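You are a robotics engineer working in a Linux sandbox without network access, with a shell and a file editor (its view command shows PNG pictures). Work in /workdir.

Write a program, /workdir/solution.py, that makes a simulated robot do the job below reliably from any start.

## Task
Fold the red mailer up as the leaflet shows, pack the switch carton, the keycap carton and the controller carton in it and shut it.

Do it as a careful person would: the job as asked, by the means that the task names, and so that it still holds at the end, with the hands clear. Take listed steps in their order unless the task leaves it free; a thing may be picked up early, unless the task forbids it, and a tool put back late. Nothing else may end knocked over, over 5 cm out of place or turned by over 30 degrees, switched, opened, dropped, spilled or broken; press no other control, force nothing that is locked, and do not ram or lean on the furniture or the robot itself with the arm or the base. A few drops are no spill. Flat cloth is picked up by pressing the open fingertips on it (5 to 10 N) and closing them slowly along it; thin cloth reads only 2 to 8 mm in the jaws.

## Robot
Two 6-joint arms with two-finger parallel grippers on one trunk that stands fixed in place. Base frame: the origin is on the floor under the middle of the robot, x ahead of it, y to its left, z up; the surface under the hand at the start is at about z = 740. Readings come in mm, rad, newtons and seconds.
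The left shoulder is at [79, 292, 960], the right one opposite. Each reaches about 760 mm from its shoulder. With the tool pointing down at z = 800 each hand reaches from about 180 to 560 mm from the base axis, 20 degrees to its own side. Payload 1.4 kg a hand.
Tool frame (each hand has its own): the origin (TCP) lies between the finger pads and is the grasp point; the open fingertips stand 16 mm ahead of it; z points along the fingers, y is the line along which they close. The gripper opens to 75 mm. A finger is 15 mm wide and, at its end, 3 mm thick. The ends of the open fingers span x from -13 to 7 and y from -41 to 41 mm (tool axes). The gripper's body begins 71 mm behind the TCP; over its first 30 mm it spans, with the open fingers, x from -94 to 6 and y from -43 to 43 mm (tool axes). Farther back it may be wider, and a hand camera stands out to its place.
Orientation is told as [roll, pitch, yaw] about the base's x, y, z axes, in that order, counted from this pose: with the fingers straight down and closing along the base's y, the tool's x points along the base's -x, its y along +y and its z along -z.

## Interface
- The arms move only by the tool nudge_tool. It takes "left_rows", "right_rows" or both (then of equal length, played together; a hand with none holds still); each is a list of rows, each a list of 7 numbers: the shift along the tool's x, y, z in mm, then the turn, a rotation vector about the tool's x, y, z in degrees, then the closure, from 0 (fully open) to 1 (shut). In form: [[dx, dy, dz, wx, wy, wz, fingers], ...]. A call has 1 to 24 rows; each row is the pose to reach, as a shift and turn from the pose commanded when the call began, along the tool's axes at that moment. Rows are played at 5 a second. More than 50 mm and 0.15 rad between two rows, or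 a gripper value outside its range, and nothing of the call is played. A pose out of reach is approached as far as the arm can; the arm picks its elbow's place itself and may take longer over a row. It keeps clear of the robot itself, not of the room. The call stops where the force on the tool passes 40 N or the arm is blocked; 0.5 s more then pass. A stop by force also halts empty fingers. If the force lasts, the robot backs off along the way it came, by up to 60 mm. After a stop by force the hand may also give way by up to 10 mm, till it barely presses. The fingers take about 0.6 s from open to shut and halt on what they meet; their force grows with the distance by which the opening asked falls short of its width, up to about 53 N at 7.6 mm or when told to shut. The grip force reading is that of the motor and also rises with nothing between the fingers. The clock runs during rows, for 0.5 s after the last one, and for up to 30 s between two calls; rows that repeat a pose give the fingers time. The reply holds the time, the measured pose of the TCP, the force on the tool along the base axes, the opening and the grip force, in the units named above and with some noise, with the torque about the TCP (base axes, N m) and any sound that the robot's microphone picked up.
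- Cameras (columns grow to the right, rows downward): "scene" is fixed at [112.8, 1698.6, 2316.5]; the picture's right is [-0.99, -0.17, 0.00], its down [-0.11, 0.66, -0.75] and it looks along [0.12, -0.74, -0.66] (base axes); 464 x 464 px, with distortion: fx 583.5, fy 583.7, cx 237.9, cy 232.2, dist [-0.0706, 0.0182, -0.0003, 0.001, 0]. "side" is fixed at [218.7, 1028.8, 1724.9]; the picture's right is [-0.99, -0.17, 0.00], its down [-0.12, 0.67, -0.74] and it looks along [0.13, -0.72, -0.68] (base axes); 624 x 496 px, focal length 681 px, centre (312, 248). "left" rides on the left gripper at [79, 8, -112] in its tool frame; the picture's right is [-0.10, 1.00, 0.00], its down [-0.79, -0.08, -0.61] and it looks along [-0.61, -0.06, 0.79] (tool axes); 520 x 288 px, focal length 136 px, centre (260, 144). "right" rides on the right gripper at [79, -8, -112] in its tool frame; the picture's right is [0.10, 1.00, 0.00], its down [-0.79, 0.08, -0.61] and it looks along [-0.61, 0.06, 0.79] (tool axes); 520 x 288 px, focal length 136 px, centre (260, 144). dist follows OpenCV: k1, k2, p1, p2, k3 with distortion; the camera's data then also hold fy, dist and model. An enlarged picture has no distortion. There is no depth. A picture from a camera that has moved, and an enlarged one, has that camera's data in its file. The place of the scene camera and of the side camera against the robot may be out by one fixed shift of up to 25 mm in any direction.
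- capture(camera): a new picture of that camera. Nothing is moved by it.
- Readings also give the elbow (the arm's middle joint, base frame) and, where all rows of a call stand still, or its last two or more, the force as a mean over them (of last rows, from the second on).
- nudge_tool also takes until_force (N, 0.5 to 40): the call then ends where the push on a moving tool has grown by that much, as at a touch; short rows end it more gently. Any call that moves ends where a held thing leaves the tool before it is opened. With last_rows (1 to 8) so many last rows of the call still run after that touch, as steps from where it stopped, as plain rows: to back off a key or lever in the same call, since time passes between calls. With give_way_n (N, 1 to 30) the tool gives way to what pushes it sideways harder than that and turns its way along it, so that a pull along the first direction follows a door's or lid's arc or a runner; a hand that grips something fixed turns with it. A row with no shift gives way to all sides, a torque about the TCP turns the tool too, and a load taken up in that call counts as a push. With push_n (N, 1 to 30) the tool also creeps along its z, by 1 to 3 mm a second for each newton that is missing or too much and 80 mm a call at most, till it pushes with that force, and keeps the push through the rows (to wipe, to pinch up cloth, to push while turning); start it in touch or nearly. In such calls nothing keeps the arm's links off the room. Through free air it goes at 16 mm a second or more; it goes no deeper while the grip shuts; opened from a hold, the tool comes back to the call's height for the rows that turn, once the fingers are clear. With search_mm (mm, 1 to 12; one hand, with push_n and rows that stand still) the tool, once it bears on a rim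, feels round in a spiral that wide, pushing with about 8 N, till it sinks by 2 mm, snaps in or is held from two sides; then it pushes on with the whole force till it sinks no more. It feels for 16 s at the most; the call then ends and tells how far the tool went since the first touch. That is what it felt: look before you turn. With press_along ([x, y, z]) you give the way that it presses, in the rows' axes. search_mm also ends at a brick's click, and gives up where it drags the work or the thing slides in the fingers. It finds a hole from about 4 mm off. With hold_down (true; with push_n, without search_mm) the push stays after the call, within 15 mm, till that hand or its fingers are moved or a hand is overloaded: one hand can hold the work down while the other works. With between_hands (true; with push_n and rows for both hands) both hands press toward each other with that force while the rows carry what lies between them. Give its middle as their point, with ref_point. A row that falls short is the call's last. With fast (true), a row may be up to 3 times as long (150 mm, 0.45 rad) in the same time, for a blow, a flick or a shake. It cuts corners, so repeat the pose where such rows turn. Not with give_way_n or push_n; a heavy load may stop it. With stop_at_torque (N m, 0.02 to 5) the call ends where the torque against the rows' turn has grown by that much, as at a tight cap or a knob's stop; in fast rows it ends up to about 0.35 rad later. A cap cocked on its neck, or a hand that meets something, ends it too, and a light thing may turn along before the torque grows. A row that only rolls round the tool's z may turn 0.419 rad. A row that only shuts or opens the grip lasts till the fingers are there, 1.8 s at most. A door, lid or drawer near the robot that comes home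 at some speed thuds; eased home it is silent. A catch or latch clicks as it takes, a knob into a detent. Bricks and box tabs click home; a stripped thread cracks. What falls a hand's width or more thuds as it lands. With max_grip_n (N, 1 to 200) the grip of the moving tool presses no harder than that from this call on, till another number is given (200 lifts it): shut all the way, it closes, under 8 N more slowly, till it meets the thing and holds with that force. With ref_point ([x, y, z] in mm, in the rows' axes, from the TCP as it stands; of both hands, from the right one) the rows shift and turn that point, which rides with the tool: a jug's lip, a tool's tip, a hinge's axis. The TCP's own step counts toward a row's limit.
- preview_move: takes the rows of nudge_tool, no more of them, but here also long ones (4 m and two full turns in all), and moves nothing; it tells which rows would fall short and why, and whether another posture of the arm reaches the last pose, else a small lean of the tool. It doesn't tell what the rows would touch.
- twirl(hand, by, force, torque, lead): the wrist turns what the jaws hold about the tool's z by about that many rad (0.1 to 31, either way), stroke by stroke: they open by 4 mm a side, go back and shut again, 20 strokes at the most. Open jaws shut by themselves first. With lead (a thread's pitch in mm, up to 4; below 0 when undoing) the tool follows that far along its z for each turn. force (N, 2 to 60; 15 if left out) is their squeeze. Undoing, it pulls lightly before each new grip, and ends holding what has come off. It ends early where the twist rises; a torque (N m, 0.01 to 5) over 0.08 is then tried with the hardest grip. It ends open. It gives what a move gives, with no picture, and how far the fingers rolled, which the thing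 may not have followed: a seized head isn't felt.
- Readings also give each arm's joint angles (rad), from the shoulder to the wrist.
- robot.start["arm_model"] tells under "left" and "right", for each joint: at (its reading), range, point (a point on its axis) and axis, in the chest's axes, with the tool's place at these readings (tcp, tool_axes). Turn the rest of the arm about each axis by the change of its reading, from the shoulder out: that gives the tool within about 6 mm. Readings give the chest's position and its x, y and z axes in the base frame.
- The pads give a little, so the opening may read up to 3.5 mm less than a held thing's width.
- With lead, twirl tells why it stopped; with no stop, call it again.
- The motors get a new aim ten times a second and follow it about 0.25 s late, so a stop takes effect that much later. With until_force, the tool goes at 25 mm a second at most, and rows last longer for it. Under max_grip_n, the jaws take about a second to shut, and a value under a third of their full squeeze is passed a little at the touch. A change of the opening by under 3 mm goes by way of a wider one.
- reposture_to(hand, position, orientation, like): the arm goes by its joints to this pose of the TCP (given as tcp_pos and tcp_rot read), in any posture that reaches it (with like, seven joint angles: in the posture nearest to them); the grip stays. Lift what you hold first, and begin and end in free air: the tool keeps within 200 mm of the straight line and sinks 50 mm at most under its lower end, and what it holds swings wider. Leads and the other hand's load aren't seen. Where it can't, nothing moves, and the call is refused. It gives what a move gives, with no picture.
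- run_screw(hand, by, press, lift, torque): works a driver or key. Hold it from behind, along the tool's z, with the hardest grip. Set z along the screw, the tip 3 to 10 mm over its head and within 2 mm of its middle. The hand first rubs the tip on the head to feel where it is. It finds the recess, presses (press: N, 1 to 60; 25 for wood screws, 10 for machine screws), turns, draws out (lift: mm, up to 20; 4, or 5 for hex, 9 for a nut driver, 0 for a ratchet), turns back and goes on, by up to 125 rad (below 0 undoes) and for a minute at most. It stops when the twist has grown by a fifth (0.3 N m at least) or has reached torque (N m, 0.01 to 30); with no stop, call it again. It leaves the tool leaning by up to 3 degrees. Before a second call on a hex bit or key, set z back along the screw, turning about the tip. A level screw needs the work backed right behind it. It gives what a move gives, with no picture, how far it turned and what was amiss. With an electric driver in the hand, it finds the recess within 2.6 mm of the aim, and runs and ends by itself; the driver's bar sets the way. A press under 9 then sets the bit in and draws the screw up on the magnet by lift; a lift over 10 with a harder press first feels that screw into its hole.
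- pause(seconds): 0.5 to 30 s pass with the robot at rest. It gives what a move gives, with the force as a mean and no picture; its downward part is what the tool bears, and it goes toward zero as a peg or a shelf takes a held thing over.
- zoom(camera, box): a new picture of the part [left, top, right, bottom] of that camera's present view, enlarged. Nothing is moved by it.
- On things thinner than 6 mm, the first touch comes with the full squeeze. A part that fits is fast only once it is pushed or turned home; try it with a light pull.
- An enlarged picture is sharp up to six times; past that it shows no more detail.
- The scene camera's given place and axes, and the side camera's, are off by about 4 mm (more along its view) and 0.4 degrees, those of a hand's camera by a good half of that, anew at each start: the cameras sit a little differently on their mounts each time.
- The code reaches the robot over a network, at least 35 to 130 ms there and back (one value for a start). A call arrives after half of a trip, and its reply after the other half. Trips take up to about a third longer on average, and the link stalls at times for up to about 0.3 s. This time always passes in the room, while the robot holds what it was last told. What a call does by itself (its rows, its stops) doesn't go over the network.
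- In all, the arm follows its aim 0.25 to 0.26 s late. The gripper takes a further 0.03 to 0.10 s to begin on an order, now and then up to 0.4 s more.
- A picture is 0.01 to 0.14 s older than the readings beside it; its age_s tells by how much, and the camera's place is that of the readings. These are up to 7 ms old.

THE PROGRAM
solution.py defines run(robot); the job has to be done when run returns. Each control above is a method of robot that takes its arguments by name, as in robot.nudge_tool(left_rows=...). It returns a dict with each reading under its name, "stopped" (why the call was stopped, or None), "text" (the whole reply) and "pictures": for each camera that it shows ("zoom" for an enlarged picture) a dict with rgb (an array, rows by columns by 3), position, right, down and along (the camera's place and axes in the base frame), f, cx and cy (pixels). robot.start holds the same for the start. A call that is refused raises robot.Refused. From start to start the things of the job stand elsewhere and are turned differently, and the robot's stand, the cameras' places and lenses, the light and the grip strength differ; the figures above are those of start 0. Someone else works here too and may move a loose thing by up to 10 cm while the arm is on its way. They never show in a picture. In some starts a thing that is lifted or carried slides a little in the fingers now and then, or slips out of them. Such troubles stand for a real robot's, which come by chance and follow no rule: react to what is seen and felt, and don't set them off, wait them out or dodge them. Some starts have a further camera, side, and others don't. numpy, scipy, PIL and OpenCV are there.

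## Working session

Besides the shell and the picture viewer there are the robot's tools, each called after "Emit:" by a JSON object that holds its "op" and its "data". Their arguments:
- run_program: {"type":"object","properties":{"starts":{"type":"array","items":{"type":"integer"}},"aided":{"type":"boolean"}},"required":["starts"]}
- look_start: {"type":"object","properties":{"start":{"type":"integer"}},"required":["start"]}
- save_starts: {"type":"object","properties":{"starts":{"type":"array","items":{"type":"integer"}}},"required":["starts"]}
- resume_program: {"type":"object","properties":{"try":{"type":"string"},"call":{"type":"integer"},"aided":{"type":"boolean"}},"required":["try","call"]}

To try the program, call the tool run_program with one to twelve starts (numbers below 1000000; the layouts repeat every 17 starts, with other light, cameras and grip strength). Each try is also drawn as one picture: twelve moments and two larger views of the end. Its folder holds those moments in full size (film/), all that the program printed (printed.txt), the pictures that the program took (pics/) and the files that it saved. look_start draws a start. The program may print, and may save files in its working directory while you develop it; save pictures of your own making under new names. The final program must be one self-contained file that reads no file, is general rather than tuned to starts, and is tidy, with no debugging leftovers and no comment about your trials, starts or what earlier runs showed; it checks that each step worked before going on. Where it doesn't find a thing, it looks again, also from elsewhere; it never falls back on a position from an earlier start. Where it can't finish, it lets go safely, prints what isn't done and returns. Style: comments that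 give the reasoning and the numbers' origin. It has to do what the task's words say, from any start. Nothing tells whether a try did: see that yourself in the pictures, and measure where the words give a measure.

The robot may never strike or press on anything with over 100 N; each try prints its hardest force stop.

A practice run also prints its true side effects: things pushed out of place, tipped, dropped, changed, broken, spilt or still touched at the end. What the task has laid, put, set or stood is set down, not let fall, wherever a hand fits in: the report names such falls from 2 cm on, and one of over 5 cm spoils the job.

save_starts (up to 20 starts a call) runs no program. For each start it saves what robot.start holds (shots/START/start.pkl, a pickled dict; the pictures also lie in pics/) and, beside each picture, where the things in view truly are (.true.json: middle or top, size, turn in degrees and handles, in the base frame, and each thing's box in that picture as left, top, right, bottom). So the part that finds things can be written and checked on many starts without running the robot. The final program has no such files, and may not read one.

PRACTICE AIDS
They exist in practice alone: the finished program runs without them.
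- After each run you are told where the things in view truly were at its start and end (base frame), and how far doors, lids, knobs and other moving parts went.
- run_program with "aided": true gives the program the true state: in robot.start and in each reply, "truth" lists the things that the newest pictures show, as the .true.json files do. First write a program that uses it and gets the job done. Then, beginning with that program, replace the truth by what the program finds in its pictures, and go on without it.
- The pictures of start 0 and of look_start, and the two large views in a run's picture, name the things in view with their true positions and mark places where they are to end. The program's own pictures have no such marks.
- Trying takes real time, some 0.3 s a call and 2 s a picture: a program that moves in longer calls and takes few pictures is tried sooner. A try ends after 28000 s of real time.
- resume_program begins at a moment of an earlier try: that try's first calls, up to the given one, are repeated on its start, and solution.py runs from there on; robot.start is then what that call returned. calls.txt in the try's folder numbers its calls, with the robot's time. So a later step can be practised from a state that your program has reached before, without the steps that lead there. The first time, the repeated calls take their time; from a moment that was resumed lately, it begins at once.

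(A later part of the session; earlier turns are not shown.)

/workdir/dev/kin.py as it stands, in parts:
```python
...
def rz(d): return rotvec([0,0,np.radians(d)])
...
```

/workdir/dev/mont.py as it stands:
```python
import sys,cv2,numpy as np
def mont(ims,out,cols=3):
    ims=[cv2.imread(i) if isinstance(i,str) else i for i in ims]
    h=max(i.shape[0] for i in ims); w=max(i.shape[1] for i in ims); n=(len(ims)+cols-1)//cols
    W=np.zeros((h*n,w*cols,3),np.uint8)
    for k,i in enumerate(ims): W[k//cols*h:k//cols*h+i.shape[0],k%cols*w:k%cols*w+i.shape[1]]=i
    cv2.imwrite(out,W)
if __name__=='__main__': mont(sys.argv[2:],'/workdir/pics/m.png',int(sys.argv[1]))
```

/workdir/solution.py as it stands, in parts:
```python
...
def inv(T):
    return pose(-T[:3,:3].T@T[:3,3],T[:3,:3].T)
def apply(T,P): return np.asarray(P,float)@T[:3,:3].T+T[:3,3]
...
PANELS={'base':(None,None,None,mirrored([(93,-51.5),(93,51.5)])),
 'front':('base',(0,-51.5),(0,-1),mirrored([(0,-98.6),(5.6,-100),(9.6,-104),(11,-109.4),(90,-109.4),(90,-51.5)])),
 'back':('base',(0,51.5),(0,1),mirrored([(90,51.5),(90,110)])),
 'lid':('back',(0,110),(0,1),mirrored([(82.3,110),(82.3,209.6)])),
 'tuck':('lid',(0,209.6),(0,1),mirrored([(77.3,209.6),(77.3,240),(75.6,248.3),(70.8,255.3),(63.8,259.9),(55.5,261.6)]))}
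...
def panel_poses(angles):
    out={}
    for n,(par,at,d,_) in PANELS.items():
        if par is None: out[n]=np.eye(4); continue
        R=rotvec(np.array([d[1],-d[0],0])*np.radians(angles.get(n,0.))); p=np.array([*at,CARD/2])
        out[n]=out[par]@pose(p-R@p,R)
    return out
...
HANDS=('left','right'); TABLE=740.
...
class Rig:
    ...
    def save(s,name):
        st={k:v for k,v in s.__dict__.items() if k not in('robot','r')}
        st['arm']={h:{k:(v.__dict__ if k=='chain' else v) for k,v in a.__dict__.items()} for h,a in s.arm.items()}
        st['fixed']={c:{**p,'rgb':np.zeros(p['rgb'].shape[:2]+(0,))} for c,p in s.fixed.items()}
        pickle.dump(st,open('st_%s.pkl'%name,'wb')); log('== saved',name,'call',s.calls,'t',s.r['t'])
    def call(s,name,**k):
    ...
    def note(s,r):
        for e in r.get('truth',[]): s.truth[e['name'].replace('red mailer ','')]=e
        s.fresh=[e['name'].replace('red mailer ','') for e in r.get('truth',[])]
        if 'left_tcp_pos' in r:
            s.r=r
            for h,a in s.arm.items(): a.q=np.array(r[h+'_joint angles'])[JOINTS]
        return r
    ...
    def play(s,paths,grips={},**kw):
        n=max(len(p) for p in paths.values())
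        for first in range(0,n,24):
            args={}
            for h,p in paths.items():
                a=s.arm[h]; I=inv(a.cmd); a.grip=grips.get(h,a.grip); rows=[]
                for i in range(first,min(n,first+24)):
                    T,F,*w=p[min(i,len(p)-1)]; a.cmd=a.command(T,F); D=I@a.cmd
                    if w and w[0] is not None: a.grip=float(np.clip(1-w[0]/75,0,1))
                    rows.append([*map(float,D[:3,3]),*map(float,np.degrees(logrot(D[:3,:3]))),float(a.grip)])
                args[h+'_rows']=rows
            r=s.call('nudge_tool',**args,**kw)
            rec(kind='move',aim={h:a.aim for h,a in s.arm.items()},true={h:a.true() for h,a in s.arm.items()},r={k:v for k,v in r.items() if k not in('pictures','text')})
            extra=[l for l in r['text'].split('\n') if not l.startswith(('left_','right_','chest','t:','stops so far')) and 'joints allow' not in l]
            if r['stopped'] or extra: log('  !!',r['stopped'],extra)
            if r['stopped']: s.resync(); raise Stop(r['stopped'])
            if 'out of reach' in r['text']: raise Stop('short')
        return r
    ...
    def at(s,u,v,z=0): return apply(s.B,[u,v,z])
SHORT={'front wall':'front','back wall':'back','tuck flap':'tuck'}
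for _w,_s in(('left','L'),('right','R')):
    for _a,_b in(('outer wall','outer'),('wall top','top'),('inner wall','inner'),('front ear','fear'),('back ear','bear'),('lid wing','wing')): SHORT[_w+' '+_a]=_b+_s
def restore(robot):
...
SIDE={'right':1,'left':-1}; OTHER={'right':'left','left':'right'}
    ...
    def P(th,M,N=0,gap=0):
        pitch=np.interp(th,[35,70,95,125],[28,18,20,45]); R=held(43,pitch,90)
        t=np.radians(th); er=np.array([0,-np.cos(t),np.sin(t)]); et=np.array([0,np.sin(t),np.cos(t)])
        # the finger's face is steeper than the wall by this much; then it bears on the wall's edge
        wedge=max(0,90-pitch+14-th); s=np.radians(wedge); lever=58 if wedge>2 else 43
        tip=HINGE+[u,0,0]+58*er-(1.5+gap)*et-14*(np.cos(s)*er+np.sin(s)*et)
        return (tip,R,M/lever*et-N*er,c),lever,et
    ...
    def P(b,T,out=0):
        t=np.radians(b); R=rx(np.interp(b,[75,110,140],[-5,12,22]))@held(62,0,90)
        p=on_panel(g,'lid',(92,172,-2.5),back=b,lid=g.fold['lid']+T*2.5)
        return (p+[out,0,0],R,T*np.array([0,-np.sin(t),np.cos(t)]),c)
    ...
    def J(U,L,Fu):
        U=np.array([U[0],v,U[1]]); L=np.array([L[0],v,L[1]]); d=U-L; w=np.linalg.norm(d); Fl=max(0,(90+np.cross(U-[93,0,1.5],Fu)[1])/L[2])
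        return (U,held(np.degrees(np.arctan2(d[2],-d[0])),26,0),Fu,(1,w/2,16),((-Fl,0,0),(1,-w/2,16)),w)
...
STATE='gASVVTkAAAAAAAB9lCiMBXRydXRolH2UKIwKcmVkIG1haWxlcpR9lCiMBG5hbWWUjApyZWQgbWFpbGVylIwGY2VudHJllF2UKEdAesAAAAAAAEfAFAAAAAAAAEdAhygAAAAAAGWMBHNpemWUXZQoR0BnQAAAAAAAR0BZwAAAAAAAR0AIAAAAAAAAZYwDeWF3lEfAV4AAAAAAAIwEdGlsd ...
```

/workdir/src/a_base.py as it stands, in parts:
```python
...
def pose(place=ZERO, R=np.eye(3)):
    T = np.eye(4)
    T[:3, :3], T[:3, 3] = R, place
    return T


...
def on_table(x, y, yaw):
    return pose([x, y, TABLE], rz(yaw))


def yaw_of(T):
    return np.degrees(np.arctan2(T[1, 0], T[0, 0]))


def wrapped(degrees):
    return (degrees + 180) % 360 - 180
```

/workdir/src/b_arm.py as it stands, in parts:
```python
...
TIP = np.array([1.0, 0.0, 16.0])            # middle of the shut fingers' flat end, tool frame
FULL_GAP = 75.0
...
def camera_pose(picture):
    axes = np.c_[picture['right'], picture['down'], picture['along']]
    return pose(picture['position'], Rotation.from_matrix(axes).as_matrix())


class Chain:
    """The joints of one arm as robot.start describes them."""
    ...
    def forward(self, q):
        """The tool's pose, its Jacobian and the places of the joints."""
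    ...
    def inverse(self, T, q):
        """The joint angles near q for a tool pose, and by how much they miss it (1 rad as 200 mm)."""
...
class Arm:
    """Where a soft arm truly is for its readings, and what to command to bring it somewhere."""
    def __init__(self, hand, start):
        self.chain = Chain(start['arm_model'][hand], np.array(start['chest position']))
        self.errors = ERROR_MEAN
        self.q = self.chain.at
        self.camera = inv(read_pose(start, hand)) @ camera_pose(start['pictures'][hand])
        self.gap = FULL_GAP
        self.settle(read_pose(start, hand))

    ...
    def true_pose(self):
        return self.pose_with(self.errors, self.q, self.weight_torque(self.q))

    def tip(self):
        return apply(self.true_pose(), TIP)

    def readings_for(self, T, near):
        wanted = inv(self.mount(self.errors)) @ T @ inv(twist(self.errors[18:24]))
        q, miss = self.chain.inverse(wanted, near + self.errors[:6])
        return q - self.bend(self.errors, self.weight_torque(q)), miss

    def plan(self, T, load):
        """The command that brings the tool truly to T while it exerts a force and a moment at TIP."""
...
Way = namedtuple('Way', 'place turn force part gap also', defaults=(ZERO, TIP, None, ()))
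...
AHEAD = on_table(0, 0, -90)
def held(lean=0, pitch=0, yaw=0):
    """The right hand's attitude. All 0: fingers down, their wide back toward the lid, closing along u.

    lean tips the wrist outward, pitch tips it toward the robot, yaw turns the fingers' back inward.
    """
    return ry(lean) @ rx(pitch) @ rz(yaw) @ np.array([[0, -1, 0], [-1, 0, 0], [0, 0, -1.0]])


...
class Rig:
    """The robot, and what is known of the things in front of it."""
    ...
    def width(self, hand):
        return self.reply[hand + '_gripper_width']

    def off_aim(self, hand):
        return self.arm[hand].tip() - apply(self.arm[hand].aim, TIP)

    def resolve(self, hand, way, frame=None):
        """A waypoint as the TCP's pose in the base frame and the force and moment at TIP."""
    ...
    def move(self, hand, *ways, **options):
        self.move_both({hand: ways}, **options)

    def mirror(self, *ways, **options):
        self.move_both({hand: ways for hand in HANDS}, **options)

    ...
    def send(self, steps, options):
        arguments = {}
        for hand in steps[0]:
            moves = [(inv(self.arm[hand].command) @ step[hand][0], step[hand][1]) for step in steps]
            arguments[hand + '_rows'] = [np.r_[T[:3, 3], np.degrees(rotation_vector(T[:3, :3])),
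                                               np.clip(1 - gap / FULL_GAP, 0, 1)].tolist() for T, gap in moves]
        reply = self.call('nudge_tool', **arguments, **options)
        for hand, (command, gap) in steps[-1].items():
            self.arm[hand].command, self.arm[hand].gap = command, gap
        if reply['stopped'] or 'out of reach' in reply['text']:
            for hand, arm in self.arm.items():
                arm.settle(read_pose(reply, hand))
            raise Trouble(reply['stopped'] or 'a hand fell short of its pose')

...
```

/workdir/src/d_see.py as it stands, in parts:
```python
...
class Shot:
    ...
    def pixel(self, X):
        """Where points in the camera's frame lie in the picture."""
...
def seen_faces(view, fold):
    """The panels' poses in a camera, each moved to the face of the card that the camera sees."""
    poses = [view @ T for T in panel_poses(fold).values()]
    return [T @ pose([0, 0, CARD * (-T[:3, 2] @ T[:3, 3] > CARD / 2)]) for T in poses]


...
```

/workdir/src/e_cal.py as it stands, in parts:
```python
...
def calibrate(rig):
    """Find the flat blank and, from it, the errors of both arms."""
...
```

View /workdir/start0/pics/000_side.png

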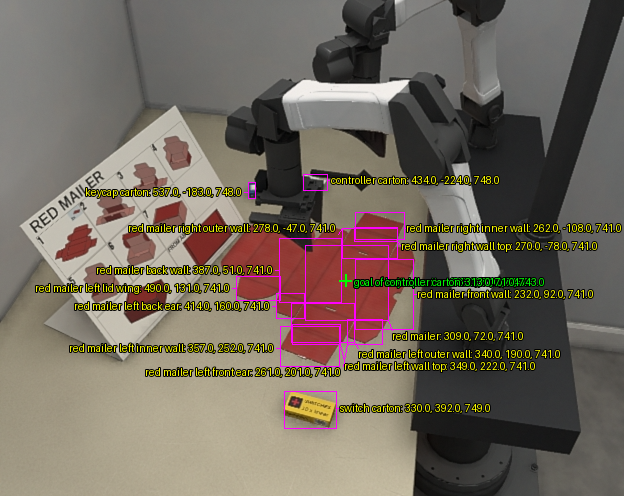

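```bash
mkdir -p /workdir/tools; cd /workdir/tools
cat > hooks.py <<'EOF'


# ======================================================================== development hooks
import base64, pickle, traceback, time, functools
DEV = dict(calls=0, truth={}, fresh=[], record=True, depth=0)
def log(*a):
    with open('log.txt','a') as f: print(*[np.round(x,1).tolist() if isinstance(x,np.ndarray) else (round(float(x),2) if isinstance(x,float) else x) for x in a],file=f)
def rec(**k):
    with open('rec.pkl','ab') as f: pickle.dump(k,f)
LONG={'front wall':'front','back wall':'back','tuck flap':'tuck'}
for _w in HANDS:
    for _a,_b in(('outer wall','outer'),('wall top','top'),('inner wall','inner'),('front ear','front ear'),('back ear','back ear'),('lid wing','wing')): LONG[_w+' '+_a]=_w+' '+_b
def short(n): return n if ' ' not in n else ''.join(w[0] for w in n.split())
def true_fold(): return {LONG.get(k,k):e['now'] for k,e in DEV['truth'].items() if 'now' in e}
def angles(fresh=True):
    m=DEV['truth'].get('red mailer')
    if m is None: return ''
    return ' '.join('%s=%.0f'%(short(LONG.get(k,k)),e['now']) for k,e in sorted(DEV['truth'].items()) if 'now' in e and abs(e['now'])>.5 and (k in DEV['fresh'] or not fresh))+' | %d %d y%d t%s'%(*m['centre'][:2],m['yaw'],m.get('tilt'))
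_read=Rig.read
def read(s,r):
    for e in r.get('truth',[]): DEV['truth'][e['name'].replace('red mailer ','')]=e
    if 'truth' in r: DEV['fresh']=[e['name'].replace('red mailer ','') for e in r['truth']]
    return _read(s,r)
Rig.read=read
_call=Rig.call
def call(s,control,**k):
    DEV['calls']+=1; r=_call(s,control,**k)
    if control not in('capture','zoom'):
        extra=[l for l in r['text'].split('\n') if l and not l.startswith(('left_','right_','chest','t:','stops so far')) and 'joints allow' not in l]
        if r['stopped'] or extra: log('  !! call',DEV['calls'],r['stopped'],extra)
        if control=='nudge_tool': rec(kind='move',call=DEV['calls'],r={k:v for k,v in r.items() if k not in('pictures','text')},true={h:a.true_pose() for h,a in s.arm.items()},box=s.box)
    else: DEV['pic']=r['pictures'][k['camera'] if control=='capture' else 'zoom']
    return r
Rig.call=call
_shot=Rig.shot
def shot(s,hand,box=None):
    o=_shot(s,hand,box)
    if DEV['record']: rec(kind='shot',call=DEV['calls'],hand=hand,pic=dict(DEV['pic']),camera=o.camera,q=s.arm[hand].q,box=s.box,fold=dict(s.fold),truth=dict(DEV['truth']),fresh=DEV['fresh'],tag=DEV.get('tag'),cartons=dict(s.cartons))
    return o
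Rig.shot=shot
def save(rig,name):
    st={k:v for k,v in rig.__dict__.items() if k not in('robot','reply')}
    st['arm']={h:{k:(v.__dict__ if k=='chain' else v) for k,v in a.__dict__.items()} for h,a in rig.arm.items()}
    pickle.dump((st,{k:DEV[k] for k in('calls','truth','fixed')}),open('st_%s.pkl'%name,'wb')); log('== saved',name,'call',DEV['calls'],'t',rig.reply['t'])
def restore(robot):
    st,d=pickle.loads(base64.b64decode(STATE)); DEV.update(d)
    for h,d in st['arm'].items():
        a=Arm.__new__(Arm); a.__dict__.update(d); a.chain=Chain.__new__(Chain); a.chain.__dict__.update(d['chain']); st['arm'][h]=a
    rig=Rig.__new__(Rig); rig.__dict__.update(st); rig.robot=robot; rig.read(robot.start); return rig
_init=Rig.__init__
def init(s,robot):
    DEV['fixed']={c:{**p,'rgb':np.zeros(p['rgb'].shape[:2]+(0,))} for c,p in robot.start['pictures'].items() if c not in HANDS}; _init(s,robot)
Rig.__init__=init
def peek(rig,p=(0,0,40),half=170):
    cam='side' if 'side' in DEV['fixed'] else 'scene'; pic=DEV['fixed'][cam]; X=apply(inv(camera_pose(pic))@rig.box,p)
    x,y=X[:2]/X[2]*pic['f']+[pic['cx'],pic['cy']]; w=half/X[2]*pic['f']; H,W=pic['rgb'].shape[:2]
    rig.call('zoom',camera=cam,box=[float(b) for b in(max(0,x-w),max(0,y-w),min(W,x+w),min(H,y+w))])
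def loc(rig,h): return apply(inv(rig.box),rig.arm[h].tip())*[SIDE[h],1,1]
def st(rig,h,*a): log('   ',*a,h[0],loc(rig,h),'off',rig.box[:3,:3].T@rig.off_aim(h)*[SIDE[h],1,1],'w',rig.width(h),angles())
def overlay(shot,box,fold):
    im=np.ascontiguousarray(shot.rgb[...,::-1].astype('u1')); im=cv2.resize(im,None,fx=2,fy=2,interpolation=cv2.INTER_CUBIC)
    for T,p in zip(seen_faces(inv(shot.camera)@box,fold),PANELS.values()):
        X=apply(T,p.outline)
        if X[:,2].min()>10: cv2.polylines(im,[np.round((shot.pixel(X)*2+.5)*16).astype('i4')],True,(0,255,0),1,cv2.LINE_AA,4)
    return im
def traced(name,after=None):
    f=globals()[name]
    @functools.wraps(f)
    def g(rig,*a,**k):
        t=rig.reply['t']; c=DEV['calls']; old=DEV.get('tag'); DEV['tag']=name; txt=' '.join(str(x) for x in a if isinstance(x,(str,int,float)))
        try: r=f(rig,*a,**k)
        except Trouble as e: log('XX',name,txt,'call',DEV['calls'],repr(e)[:150]); raise
        finally: DEV['tag']=old
        extra=after(rig,r,*a) if after else ''
        log('%s %s [c%d-%d t%.0f+%.0f]'%(name,txt,c,DEV['calls'],t,rig.reply['t']-t),extra or ''); return r
    globals()[name]=g
EOF
cat > tail.py <<'EOF'

_run=run
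def run(robot):
    t0=time.time()
    try: _run(robot)
    except Exception as e: log('EXC',repr(e)[:200],[(f.name,f.lineno) for f in traceback.extract_tb(e.__traceback__)])
    log('real time',time.time()-t0,'cpu',time.process_time())
EOF
cat > mk.sh <<'EOF'
#!/bin/bash
# mk.sh [experiment.py [run:state]] ; no argument: the final program
cd /workdir
if [ -z "$1" ]; then cat src/*.py > solution.py; else
cat src/*.py tools/hooks.py tools/trace.py tools/$1 tools/tail.py > solution.py
if [ -n "$2" ]; then f=$(ls runs/$(printf %03d $((10#${2%%:*})))_*/st_${2##*:}.pkl); echo "STATE='$(base64 -w0 $f)'" >> solution.py; fi; fi
python3 -m py_compile solution.py
EOF
chmod +x mk.sh
cat > trace.py <<'EOF'
EOF
cat > off.py <<'EOF'
import sys,glob,os,pickle
sys.path.insert(0,'/workdir/dev')
from mont import mont
def use(*fs):
    g=sys._getframe(1).f_globals
    for f in sorted(glob.glob('/workdir/src/*.py'))+['/workdir/tools/'+f for f in fs]: exec(compile(open(f).read(),f,'exec'),g)
def rundir(n=None):
    return sorted(glob.glob('/workdir/runs/*'))[-1] if n is None else glob.glob('/workdir/runs/%03d_*'%n)[0]
def recs(n=None,kind=None):
    out=[]
    with open(rundir(n)+'/rec.pkl','rb') as f:
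        while True:
            try: out.append(pickle.load(f))
            except EOFError: return [r for r in out if kind in(None,r['kind'])]
EOF
cat > dry.py <<'EOF'
"""Perfect tracking with clearance notes. import and call fake(start)."""
from off import *
use('hooks.py')
os.makedirs('/tmp/dry',exist_ok=True); os.chdir('/tmp/dry')
def hand_points(open_=0.):
    s=np.array([0,6,12,17,24,32,40,48,54,60,64,68,70]); back=np.interp(s,[0,17,32,48,60,68],[-4,-18,-30,-46,-67,-92]); th=np.interp(s,[0,13,29,49,70],[2.2,4.8,8.3,17.5,26])
    F=[];T=[]
    for si,b,t in zip(s,back,th):
        for x in np.linspace(b,6,6):
            for y in(open_/2,open_/2+t):
                for sg in(-1,1): (T if si<15 else F).append([x,sg*y,16-si])
    rails=[[x,y,z] for x in np.linspace(-94,6,7) for y in np.linspace(-43,43,7) for z in(-71,-94)]
    return [('tip',np.array(T),0),('fin',np.array(F),0),('rail',np.array(rails),0),('motor',np.array([[-44,0,z] for z in(-100,-120,-140,-160)]),30),
      ('cam',np.array([[x,0,-122] for x in(20,45,70)]),7),('cam',np.array([[88,0,-122]]),19)]
def arm_points(a,T,open_=0.):
    q,e=a.chain.inverse(T,a.q_aim); F,J,P=a.chain.forward(q); ax=J[3:,4]
    out=[(n,apply(T,p),r) for n,p,r in hand_points(open_)]
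    out+=[('m5',np.array([P[4]+ax*k for k in(40,20,0,-22)]),32),('wrist',np.array([P[3],(P[3]+P[4])/2]),38),('fore',np.linspace(P[3],P[2],8),32)]
    return out,q
def poly_dist(Y,pl):
    a=pl; b=np.roll(pl,-1,0); t=b-a; D=Y[:,None,:2]-a; s=np.clip((D*t).sum(2)/((t*t).sum(1)+1e-9),0,1)
    d=np.linalg.norm(D-s[...,None]*t,axis=2).min(1)
    cr=((a[:,1]>Y[:,1:2])!=(b[:,1]>Y[:,1:2]))&(D[...,0]<t[:,0]*D[...,1]/(t[:,1]+1e-12))
    return np.hypot(np.where(cr.sum(1)%2,0,d),Y[:,2]-1.5)-1.5
PL={n:p.outline[:,:2] for n,p in PANELS.items()}
LINK=('m5','wrist','fore')
OPT=dict(card=True,quiet=False,notes=[],skip=())
def play(s,paths,**kw):
    n=max(len(p) for p in paths.values()); worst={}; PP={k:inv(s.box@P) for k,P in panel_poses(s.fold).items()}
    def note(k,d,lim,i):
        if d<lim and d<worst.get(k,(1e9,))[0] and not any(x in k for x in OPT['skip']): worst[k]=(d,i)
    A={h:arm_points(s.arm[h],s.arm[h].aim,s.arm[h].gap)[0] for h in HANDS}
    C={h:arm_points(s.arm[h],s.arm[h].command)[0] for h in HANDS}
    for i in range(n):
        for h,p in paths.items():
            a=s.arm[h]; row=p[min(i,len(p)-1)]; a.gap=row.gap
            try: a.plan(row.pose,row.load)
            except Trouble: print('   UNREACHABLE',h,i,apply(row.pose,TIP).round()); raise
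            a.q=a.q_aim; C[h],qc=arm_points(a,a.command)
            note(h[0]+'.STRAIN',-np.degrees(np.abs(qc-a.q).max()),-11.5,i)
            m=np.degrees(np.minimum(qc-a.chain.low,a.chain.high-qc)); note('%s.j%d'%(h[0],m.argmin()+1),m.min(),6,i)
            A[h]=arm_points(a,row.pose,a.gap)[0]
            for part,X,r in A[h]:
                if part!='tip' and OPT['card']:
                    for k,I in PP.items(): note('%s.%s-%s'%(h[0],part,short(k)),poly_dist(apply(I,X),PL[k]).min()-r,3 if part=='fin' else 8,i)
                for k,T in (s.cartons.items() if OPT.get('cartons',True) else ()):
                    D=np.maximum(np.abs(apply(inv(T),X)-[0,0,9])-[40,20,10],0); note('%s.%s-%s'%(h[0],part,k),np.linalg.norm(D,axis=1).min()-r,8,i)
                note('%s.%s-table'%(h[0],part),X[:,2].min()-r-TABLE,-.7 if part=='tip' else 4,i)
                D=np.maximum(np.abs(X[:,[0,2]]-[0,823])-[160,27],0); note('%s.%s-shelf'%(h[0],part),np.linalg.norm(D,axis=1).min()-r,10,i)
            for part,X,r in C[h]:
                D=np.maximum(np.abs(X[:,[0,2]]-[0,800])-[160,50],0); note('CMD %s.%s-shelf'%(h[0],part),np.linalg.norm(D,axis=1).min()-r,15,i)
                D=np.c_[X[:,0]-60,np.abs(X[:,1])-300,np.maximum(X[:,2]-1000,0)]; note('CMD %s.%s-shoulder'%(h[0],part),np.linalg.norm(D,axis=1).min()-r,75,i)
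        for (p,X,r),(_,X2,_) in zip(A['left'],C['left']):
            for (q,Y,t),(_,Y2,_) in zip(A['right'],C['right']):
                note('hands',np.linalg.norm(X[:,None]-Y,axis=2).min()-r-t,12,i)
                if (p in LINK and q in LINK+('motor','rail')) or (q in LINK and p in('motor','rail')):
                    note('LINKS '+p+'/'+q,np.linalg.norm(X2[:,None]-Y2,axis=2).min()-r-t,(10 if 'rail' in(p,q) else 25),i)
    s.reply['t']+=n*.2+.6*np.ceil(n/24)
    if worst:
        f=sys._getframe(1)
        while os.path.basename(f.f_code.co_filename) in('b_arm.py','dry.py'): f=f.f_back
        msg='   %s:%d [%d rows] '%(f.f_code.co_name,f.f_lineno,n)+', '.join('%s %.0f@%d'%(k,*v) for k,v in worst.items()); OPT['notes'].append(msg)
        if not OPT['quiet']: print(msg)
Rig.play=play
def wait(s,t): s.reply['t']+=t
Rig.wait=wait
class FakeRobot:
    class Refused(Exception): pass
def fake(n=3):
    r=FakeRobot(); r.start=pickle.load(open('/workdir/shots/%d/start.pkl'%n,'rb')); rig=Rig(r); rig.reply=dict(rig.reply)
    t=pickle.load(open('/workdir/dev/truth.pkl','rb'))[n]; m=t['red mailer']; rig.box=on_table(*m['centre'][:2],m['yaw']); rig.truth=t
    return rig
EOF
cat > t1.py <<'EOF'
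from dry import *
for n in range(17):
    rig=fake(n); print(n,[rig.arm[h].tip().round() for h in HANDS])
    rig.mirror(Way((200, 300, 190), held(), gap=FULL_GAP), frame=AHEAD)
    if n: continue
    for place,att in CALIBRATION_VIEWS:
        print(place); rig.mirror(Way(place,held(*att),gap=0),frame=AHEAD)
    print(rig.reply['t'])
EOF
python3 t1.py
```

```text
0 [array([361., 161., 932.]), array([264., -66., 978.])]
(150, 300, 110)
(140, 270, 80)
(150, 390, 70)
(190, 440, 110)
(170, 410, 60)
(170, 380, 70)
(150, 470, 80)
(240, 380, 150)
20.200000000000003
1 [array([271.,  23., 933.]), array([ 318., -230.,  969.])]
2 [array([316., 100., 934.]), array([ 308., -122.,  933.])]
3 [array([259.,  88., 980.]), array([ 346., -185.,  932.])]
4 [array([269.,  44., 935.]), array([ 326., -220.,  934.])]
5 [array([272.,  12., 934.]), array([ 286., -270.,  935.])]
6 [array([267.,  53., 982.]), array([ 305., -249., 1008.])]
7 [array([301., 387., 933.]), array([ 304., -341.,  935.])]
8 [array([256.,  95., 998.]), array([ 364., -228.,  930.])]
9 [array([357., 167., 932.]), array([253., -98., 985.])]
10 [array([319., 100., 933.]), array([ 282., -173.,  995.])]
11 [array([304., 134., 990.]), array([ 308., -124.,  954.])]
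12 [array([320.,  91., 934.]), array([ 332., -213.,  978.])]
13 [array([307., 128., 981.]), array([ 347., -185.,  932.])]
14 [array([270.,  33., 960.]), array([ 337., -204.,  932.])]
15 [array([374., 204., 933.]), array([324., -75., 933.])]
16 [array([302., 144., 987.]), array([ 353., -177.,  931.])]
```

```bash
cd /workdir/tools; cat > t2.py <<'EOF'
from dry import *
rig=fake(3); print(np.degrees(rig.arm['right'].chain.low).round(),np.degrees(rig.arm['right'].chain.high).round())
T=pickle.load(open('/workdir/dev/truth.pkl','rb'))
for n in range(17):
    t=T[n]; print(n,[(k[:4],*[int(x) for x in t[k]['centre'][:2]],int(t[k]['yaw'])) for k in t if 'carton' in k or k=='red mailer'],[k for k in t if 'carton' not in k and 'mailer' not in k])
EOF
python3 t2.py; ls /workdir/runs | tail -5; sed -n 1,12p /workdir/runs/070_*/calls.txt
```

```text
[-148.  -88.    2.  -88.    2. -118.] [173. 118. 175.  88. 178. 118.]
0 [('red ', 309, 72, -105), ('swit', 330, 392, 172), ('keyc', 537, -183, -163), ('cont', 434, -224, -14)] []
1 [('red ', 280, -50, -65), ('swit', 542, 194, 102), ('keyc', 513, -329, -41), ('cont', 401, -313, -67)] []
2 [('red ', 439, 47, -107), ('swit', 582, 276, 173), ('keyc', 680, -217, -28), ('cont', 452, -271, 31)] []
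3 [('red ', 313, 25, -89), ('swit', 493, 246, -125), ('keyc', 352, -318, -103), ('cont', 471, -212, -173)] []
4 [('red ', 339, -17, -67), ('swit', 428, 232, -150), ('keyc', 439, -286, 158), ('cont', 204, -381, 86)] []
5 [('red ', 402, -94, -83), ('swit', 464, 201, 40), ('keyc', 483, -429, 98), ('cont', 359, -440, 160)] []
6 [('red ', 267, -15, -90), ('swit', 481, 258, 28), ('keyc', 305, -359, 104), ('cont', 474, -413, -112)] []
7 [('red ', 390, -100, 30), ('swit', 564, 121, -76), ('keyc', 475, -419, -166), ('cont', 343, -302, -64)] []
8 [('red ', 336, 47, -117), ('swit', 546, 211, -101), ('keyc', 482, -353, -162), ('cont', 521, -196, 172)] []
9 [('red ', 262, 40, -91), ('swit', 326, 309, -44), ('keyc', 530, -195, -87), ('cont', 358, -159, 40)] []
10 [('red ', 297, -37, -95), ('swit', 447, 299, 53), ('keyc', 494, -269, 56), ('cont', 220, -316, 38)] []
11 [('red ', 285, 44, -85), ('swit', 415, 351, -142), ('keyc', 401, -231, -123), ('cont', 402, -333, -132)] []
12 [('red ', 363, 6, -132), ('swit', 469, 347, -4), ('keyc', 483, -300, -73), ('cont', 387, -328, -169)] []
13 [('red ', 303, 30, -76), ('swit', 605, 250, 71), ('keyc', 465, -274, 127), ('cont', 263, -231, -102)] []
14 [('red ', 320, -44, -111), ('swit', 536, 284, 168), ('keyc', 541, -280, -1), ('cont', 357, -327, -106)] []
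15 [('red ', 411, 97, -89), ('swit', 637, 331, -59), ('keyc', 496, -133, 67), ('cont', 586, -184, 20)] []
16 [('red ', 352, 54, -105), ('swit', 611, 299, -78), ('keyc', 521, -307, 53), ('cont', 425, -283, 36)] []
066_start3
067_start3
068_start3
069_start3
070_start3
1 2.3 s nudge_tool
2 4.3 s nudge_tool
3 4.5 s zoom
4 4.8 s capture
5 7.5 s nudge_tool
6 7.6 s capture
7 9.6 s nudge_tool
8 9.8 s capture
9 12.3 s nudge_tool
10 12.4 s capture
11 15.0 s nudge_tool
12 15.1 s capture
```

```bash
cd /workdir; cat > src/f_cartons.py <<'EOF'
# ------------------------------------------------------------------------------------- the cartons
# A carton's frame is laid like the mailer's: u across it, v along it.

SIZES = {'switch': (38, 80, 19), 'keycap': (40, 80, 16), 'controller': (32, 60, 16)}
# The hand's outermost points (camera, rails, motor) and the corner of the robot's own shelf, with room.
HAND_HULL = np.array([[107, 0, -122], [88, 0, -103], *product((-94, 6), (-43, 43), (-71, -94)), [-74, 0, -160]])
SHELF_X, SHELF_Z = 180, 862
SURVEY_VIEWS = (((240, 380, 150), (10, 15, 0)), ((330, 500, 130), (0, 15, 0)), ((420, 330, 150), (0, 0, 0)))


def leeway(rig, hand, way, frame):
    """How far (rad) the joints stay from their limits at a waypoint; below 0 it can't be used."""
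    arm, T = rig.arm[hand], rig.resolve(hand, way, frame).pose
    q, miss = arm.readings_for(T, arm.chain.at)
    hull = apply(T, HAND_HULL)
    if miss > 1 or ((hull[:, 0] < SHELF_X) & (hull[:, 2] < SHELF_Z)).any():
        return -1
    return np.minimum(q - arm.chain.low, arm.chain.high - q).min() - 0.08


def grip_on(pitch, above=0, gap=None):
    """The fingers across the middle of a carton, their ends 4 mm over the table and 11 mm toward
    the wrist at a pitch of 25 degrees, so that the pads lie on the middle of its sides."""
    return Way((0, -26 * sin(pitch), 4 + above), held(0, pitch), gap=gap)


def choose_grip(rig, hand, carton, pitches, spot=None):
    """The carton's frame, turned end for end if that is easier, and the pitch to take it with."""
    options = []
    for frame, pitch in product((carton, carton @ pose(R=rz(180))), pitches):
        places = [(frame, 0), (frame, 70)] + ([] if spot is None else [(spot, 0), (spot, 70)])
        room = min(leeway(rig, hand, grip_on(pitch, above), at) for at, above in places)
        if room > 0:
            options.append((min(room, 0.3) - abs(pitch) / 300 - abs(wrapped(yaw_of(frame) + 90)) / 3000, frame, pitch))
    return max(options, key=lambda option: option[0])[1:] if options else None


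EOF
cat > tools/t3.py <<'EOF'
from dry import *
for n in range(17):
    rig=fake(n); out=[]
    for k in SIZES:
        e=rig.truth[k+' carton']; c=on_table(*e['centre'][:2],e['yaw']-90); h='left' if c[1,3]>0 else 'right'
        for x in (370,480):
            o=choose_grip(rig,h,c,(0,12,25,37,-12,-22),on_table(x,-375*SIDE[h],-90))
            out.append(None if o is None else (round(wrapped(yaw_of(o[0])+90)),o[1]))
    print(n,out)
rig=fake(3); rig.mirror(Way((200, 300, 190), held(), gap=FULL_GAP), frame=AHEAD)
for place,att in SURVEY_VIEWS: print(place); rig.mirror(Way(place,held(*att),gap=0),frame=AHEAD)
EOF
cd tools; time python3 t3.py
```

```text
0 [(-8, 0), (-8, 0), (17, 12), (17, 12), (-14, 0), (-14, 0)]
1 [(-78, 12), (-78, 12), (-41, 0), (-41, 0), (-67, 0), (-67, 0)]
2 [(-7, 12), (-7, 12), (-28, 37), (-28, 37), (31, 0), (31, 0)]
3 [(55, 0), (55, 0), (77, 0), (77, 0), (7, 0), (7, 0)]
4 [(30, 0), (30, 0), (-22, 0), (-22, 0), None, None]
5 [(40, 0), (40, 0), (-82, 0), (-82, 0), (-20, 0), (-20, 0)]
6 [(28, 0), (28, 0), (-76, 0), (-76, 0), (68, 0), (68, 0)]
7 [(-76, 25), (-76, 25), (14, 0), (14, 0), (-64, 0), (-64, 0)]
8 [(79, 0), (79, 0), (18, 0), (18, 0), (-8, 12), (-8, 12)]
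9 [(-44, 0), (-44, 0), (-87, 0), (-87, 0), (40, 0), (40, 0)]
10 [(53, 0), (53, 0), (56, 0), (56, 0), (38, 0), (38, 0)]
11 [(38, 0), (38, 0), (57, 0), (57, 0), (48, 0), (48, 0)]
12 [(-4, 0), (-4, 0), (-73, 0), (-73, 0), (11, 0), (11, 0)]
13 [None, None, (-53, 0), (-53, 0), (78, 0), (78, 0)]
14 [(-12, 12), (-12, 12), (-1, 12), (-1, 12), (74, 0), (74, 0)]
15 [(-59, 37), (-59, 37), (67, 12), (67, 12), (20, 25), (20, 25)]
16 [None, None, (53, 0), (53, 0), (36, 0), (36, 0)]
(240, 380, 150)
(330, 500, 130)
(420, 330, 150)
real	0m54.637s
user	0m54.723s
sys	0m0.105s
```

```bash
cd /workdir; python3 - <<'EOF'
s=open('src/f_cartons.py').read()
i=s.index('def leeway')
s=s[:i]+'''def usable(rig, hand, way, frame):
    """Whether a waypoint is in reach, with the joints off their limits and the hand off the shelf."""
    arm, T = rig.arm[hand], rig.resolve(hand, way, frame).pose
    hull = apply(T, HAND_HULL)
    if ((hull[:, 0] < SHELF_X) & (hull[:, 2] < SHELF_Z)).any():
        return False
    q, miss = arm.readings_for(T, arm.chain.at)
    return miss < 1 and np.minimum(q - arm.chain.low, arm.chain.high - q).min() > 0.1


def grip_on(pitch, lean=0, above=0, gap=None):
    """The fingers across a carton, their ends 4 mm over the table. Pitched fingers are set back so
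    that they cross the middle of its sides; leaning ones are raised for the lower finger's sake."""
    return Way((0, -26 * sin(pitch), 4 + 22 * sin(abs(lean)) + above), held(lean, pitch), gap=gap)


def choose_grip(rig, hand, carton, pitches, leans=(0,)):
    """The most upright way to take a carton: its frame (either end ahead), the pitch and the lean."""
    frames = sorted((carton, carton @ pose(R=rz(180))), key=lambda frame: -frame[0, 1])
    for lean, pitch, frame in product(leans, pitches, frames):
        if all(usable(rig, hand, grip_on(pitch, lean, above), frame) for above in (60, 0)):
            return frame, pitch, lean
    return None


'''
open('src/f_cartons.py','w').write(s)
EOF
cat > tools/t3.py <<'EOF'
from dry import *
rng=np.random.default_rng(0); bad=[]; N=0
for n in range(17):
    rig=fake(n); out=[]
    for k in SIZES:
        e=rig.truth[k+' carton']
        for j in range(4):
            a=rng.uniform(0,360); d=0 if j==0 else rng.uniform(40,100)
            c=on_table(e['centre'][0]+d*cos(a),e['centre'][1]+d*sin(a),e['yaw']-90); h='left' if c[1,3]>0 else 'right'
            o=choose_grip(rig,h,c,(0,12,25,37),(0,7,-7,13,-13))
            if j==0: out.append(None if o is None else (round(wrapped(yaw_of(o[0])+90)),*o[1:]))
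            else:
                N+=1
                if o is None: bad.append((n,k,*c[:2,3].round().tolist(),e['yaw']))
    print(n,out)
print(len(bad),N,bad)
for x in(330,370,480): print(x,[p for p in (0,12,25,37,45) if all(usable(rig,'right',grip_on(p,0,a),on_table(x,-375,-90)) for a in(0,60,100))])
EOF
cd tools; time python3 t3.py
```

```text
0 [(-8, 0, 0), (17, 12, 0), (-14, 0, 0)]
1 [(-78, 0, 0), (-41, 0, 0), (-67, 0, 0)]
2 [(-7, 12, 0), (-28, 37, 0), (31, 0, 0)]
3 [(55, 0, 0), (77, 0, 0), (7, 0, 0)]
4 [(30, 0, 0), (-22, 0, 0), (86, 0, 13)]
5 [(40, 0, 0), (-82, 0, 0), (-20, 0, 0)]
6 [(28, 0, 0), (-76, 0, 0), (68, 0, 0)]
7 [(-76, 12, 0), (14, 0, 0), (-64, 0, 0)]
8 [(79, 0, 0), (18, 0, 0), (-8, 0, 0)]
9 [(-44, 0, 0), (-87, 0, 0), (40, 0, 0)]
10 [(53, 0, 0), (56, 0, 0), (38, 0, 0)]
11 [(38, 0, 0), (57, 0, 0), (48, 0, 0)]
12 [(-4, 0, 0), (-73, 0, 0), (11, 0, 0)]
13 [(71, 12, 7), (-53, 0, 0), (78, 0, 0)]
14 [(-12, 0, 0), (-1, 12, 0), (74, 0, 0)]
15 [(-59, 37, 0), (67, 0, 0), (20, 12, 0)]
16 [(102, 0, 7), (53, 0, 0), (36, 0, 0)]
6 153 [(10, 'controller', 174.0, -368.0, 38.0), (10, 'controller', 186.0, -241.0, 38.0), (13, 'switch', 648.0, 161.0, 71.0), (13, 'switch', 703.0, 237.0, 71.0), (13, 'controller', 198.0, -221.0, -102.0), (15, 'switch', 670.0, 416.0, -59.0)]
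330 [0, 12]
370 [0, 12, 25, 37]
480 [0, 12, 25, 37, 45]
real	0m13.271s
user	0m13.252s
sys	0m0.132s
```

```bash
cd /workdir; cat > tools/trace.py <<'EOF'
def true_box():
    m=DEV['truth'].get('red mailer'); return None if m is None else on_table(*m['centre'][:2],m['yaw'])
def box_err(rig):
    B=true_box(); return '' if B is None else 'err %.1f %.1f %.1f'%(*(rig.box-B)[:2,3],wrapped(yaw_of(rig.box)-yaw_of(B)))
_solve=solve_errors
def solve_errors(rig,views):
    o=_solve(rig,views); log('  solve',len(views),o[2]); return o
_centre=centre_camera
def centre_camera(rig,hand):
    c=rig.arm[hand].camera; o=_centre(rig,hand); log('  centre',hand,o,(rig.arm[hand].camera-c)[:3,3]); return o
_blank=blank_in_tool
def blank_in_tool(rig,hand):
    o=_blank(rig,hand)
    if o is None: log('  no blank',hand,DEV['calls'])
    return o
traced('calibrate',lambda rig,r:box_err(rig))
EOF
cat > tools/x1.py <<'EOF'
def run(robot):
    rig=Rig(robot); calibrate(rig); save(rig,'cal')
    DEV['tag']='survey'
    for place,att in SURVEY_VIEWS:
        way=Way(place,held(*att),gap=0); rig.mirror(way,way,frame=AHEAD)
        for h in HANDS: rig.shot(h)
    DEV['tag']='close'; rng=np.random.default_rng(1)
    for k in SIZES:
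        e=DEV['truth'][k+' carton']; c=on_table(*(e['centre'][:2]+rng.uniform(-8,8,2)),e['yaw']-90+rng.uniform(-3,3)); h='left' if c[1,3]>0 else 'right'
        o=choose_grip(rig,h,c,(0,12,25,37),(0,7,-7,13,-13))
        if o is None: log('no grip',k); continue
        f,p,l=o; way=grip_on(p,l,60,FULL_GAP); rig.move(h,way,way,frame=f); DEV['tag']='close '+k
        rig.shot(h); rig.shot(h,[190,45,330,165])
        rig.move(h,Way((330,400,120),held(0,10,0)),frame=AHEAD)
EOF
tools/mk.sh x1.py
```

```text
(no output)
```

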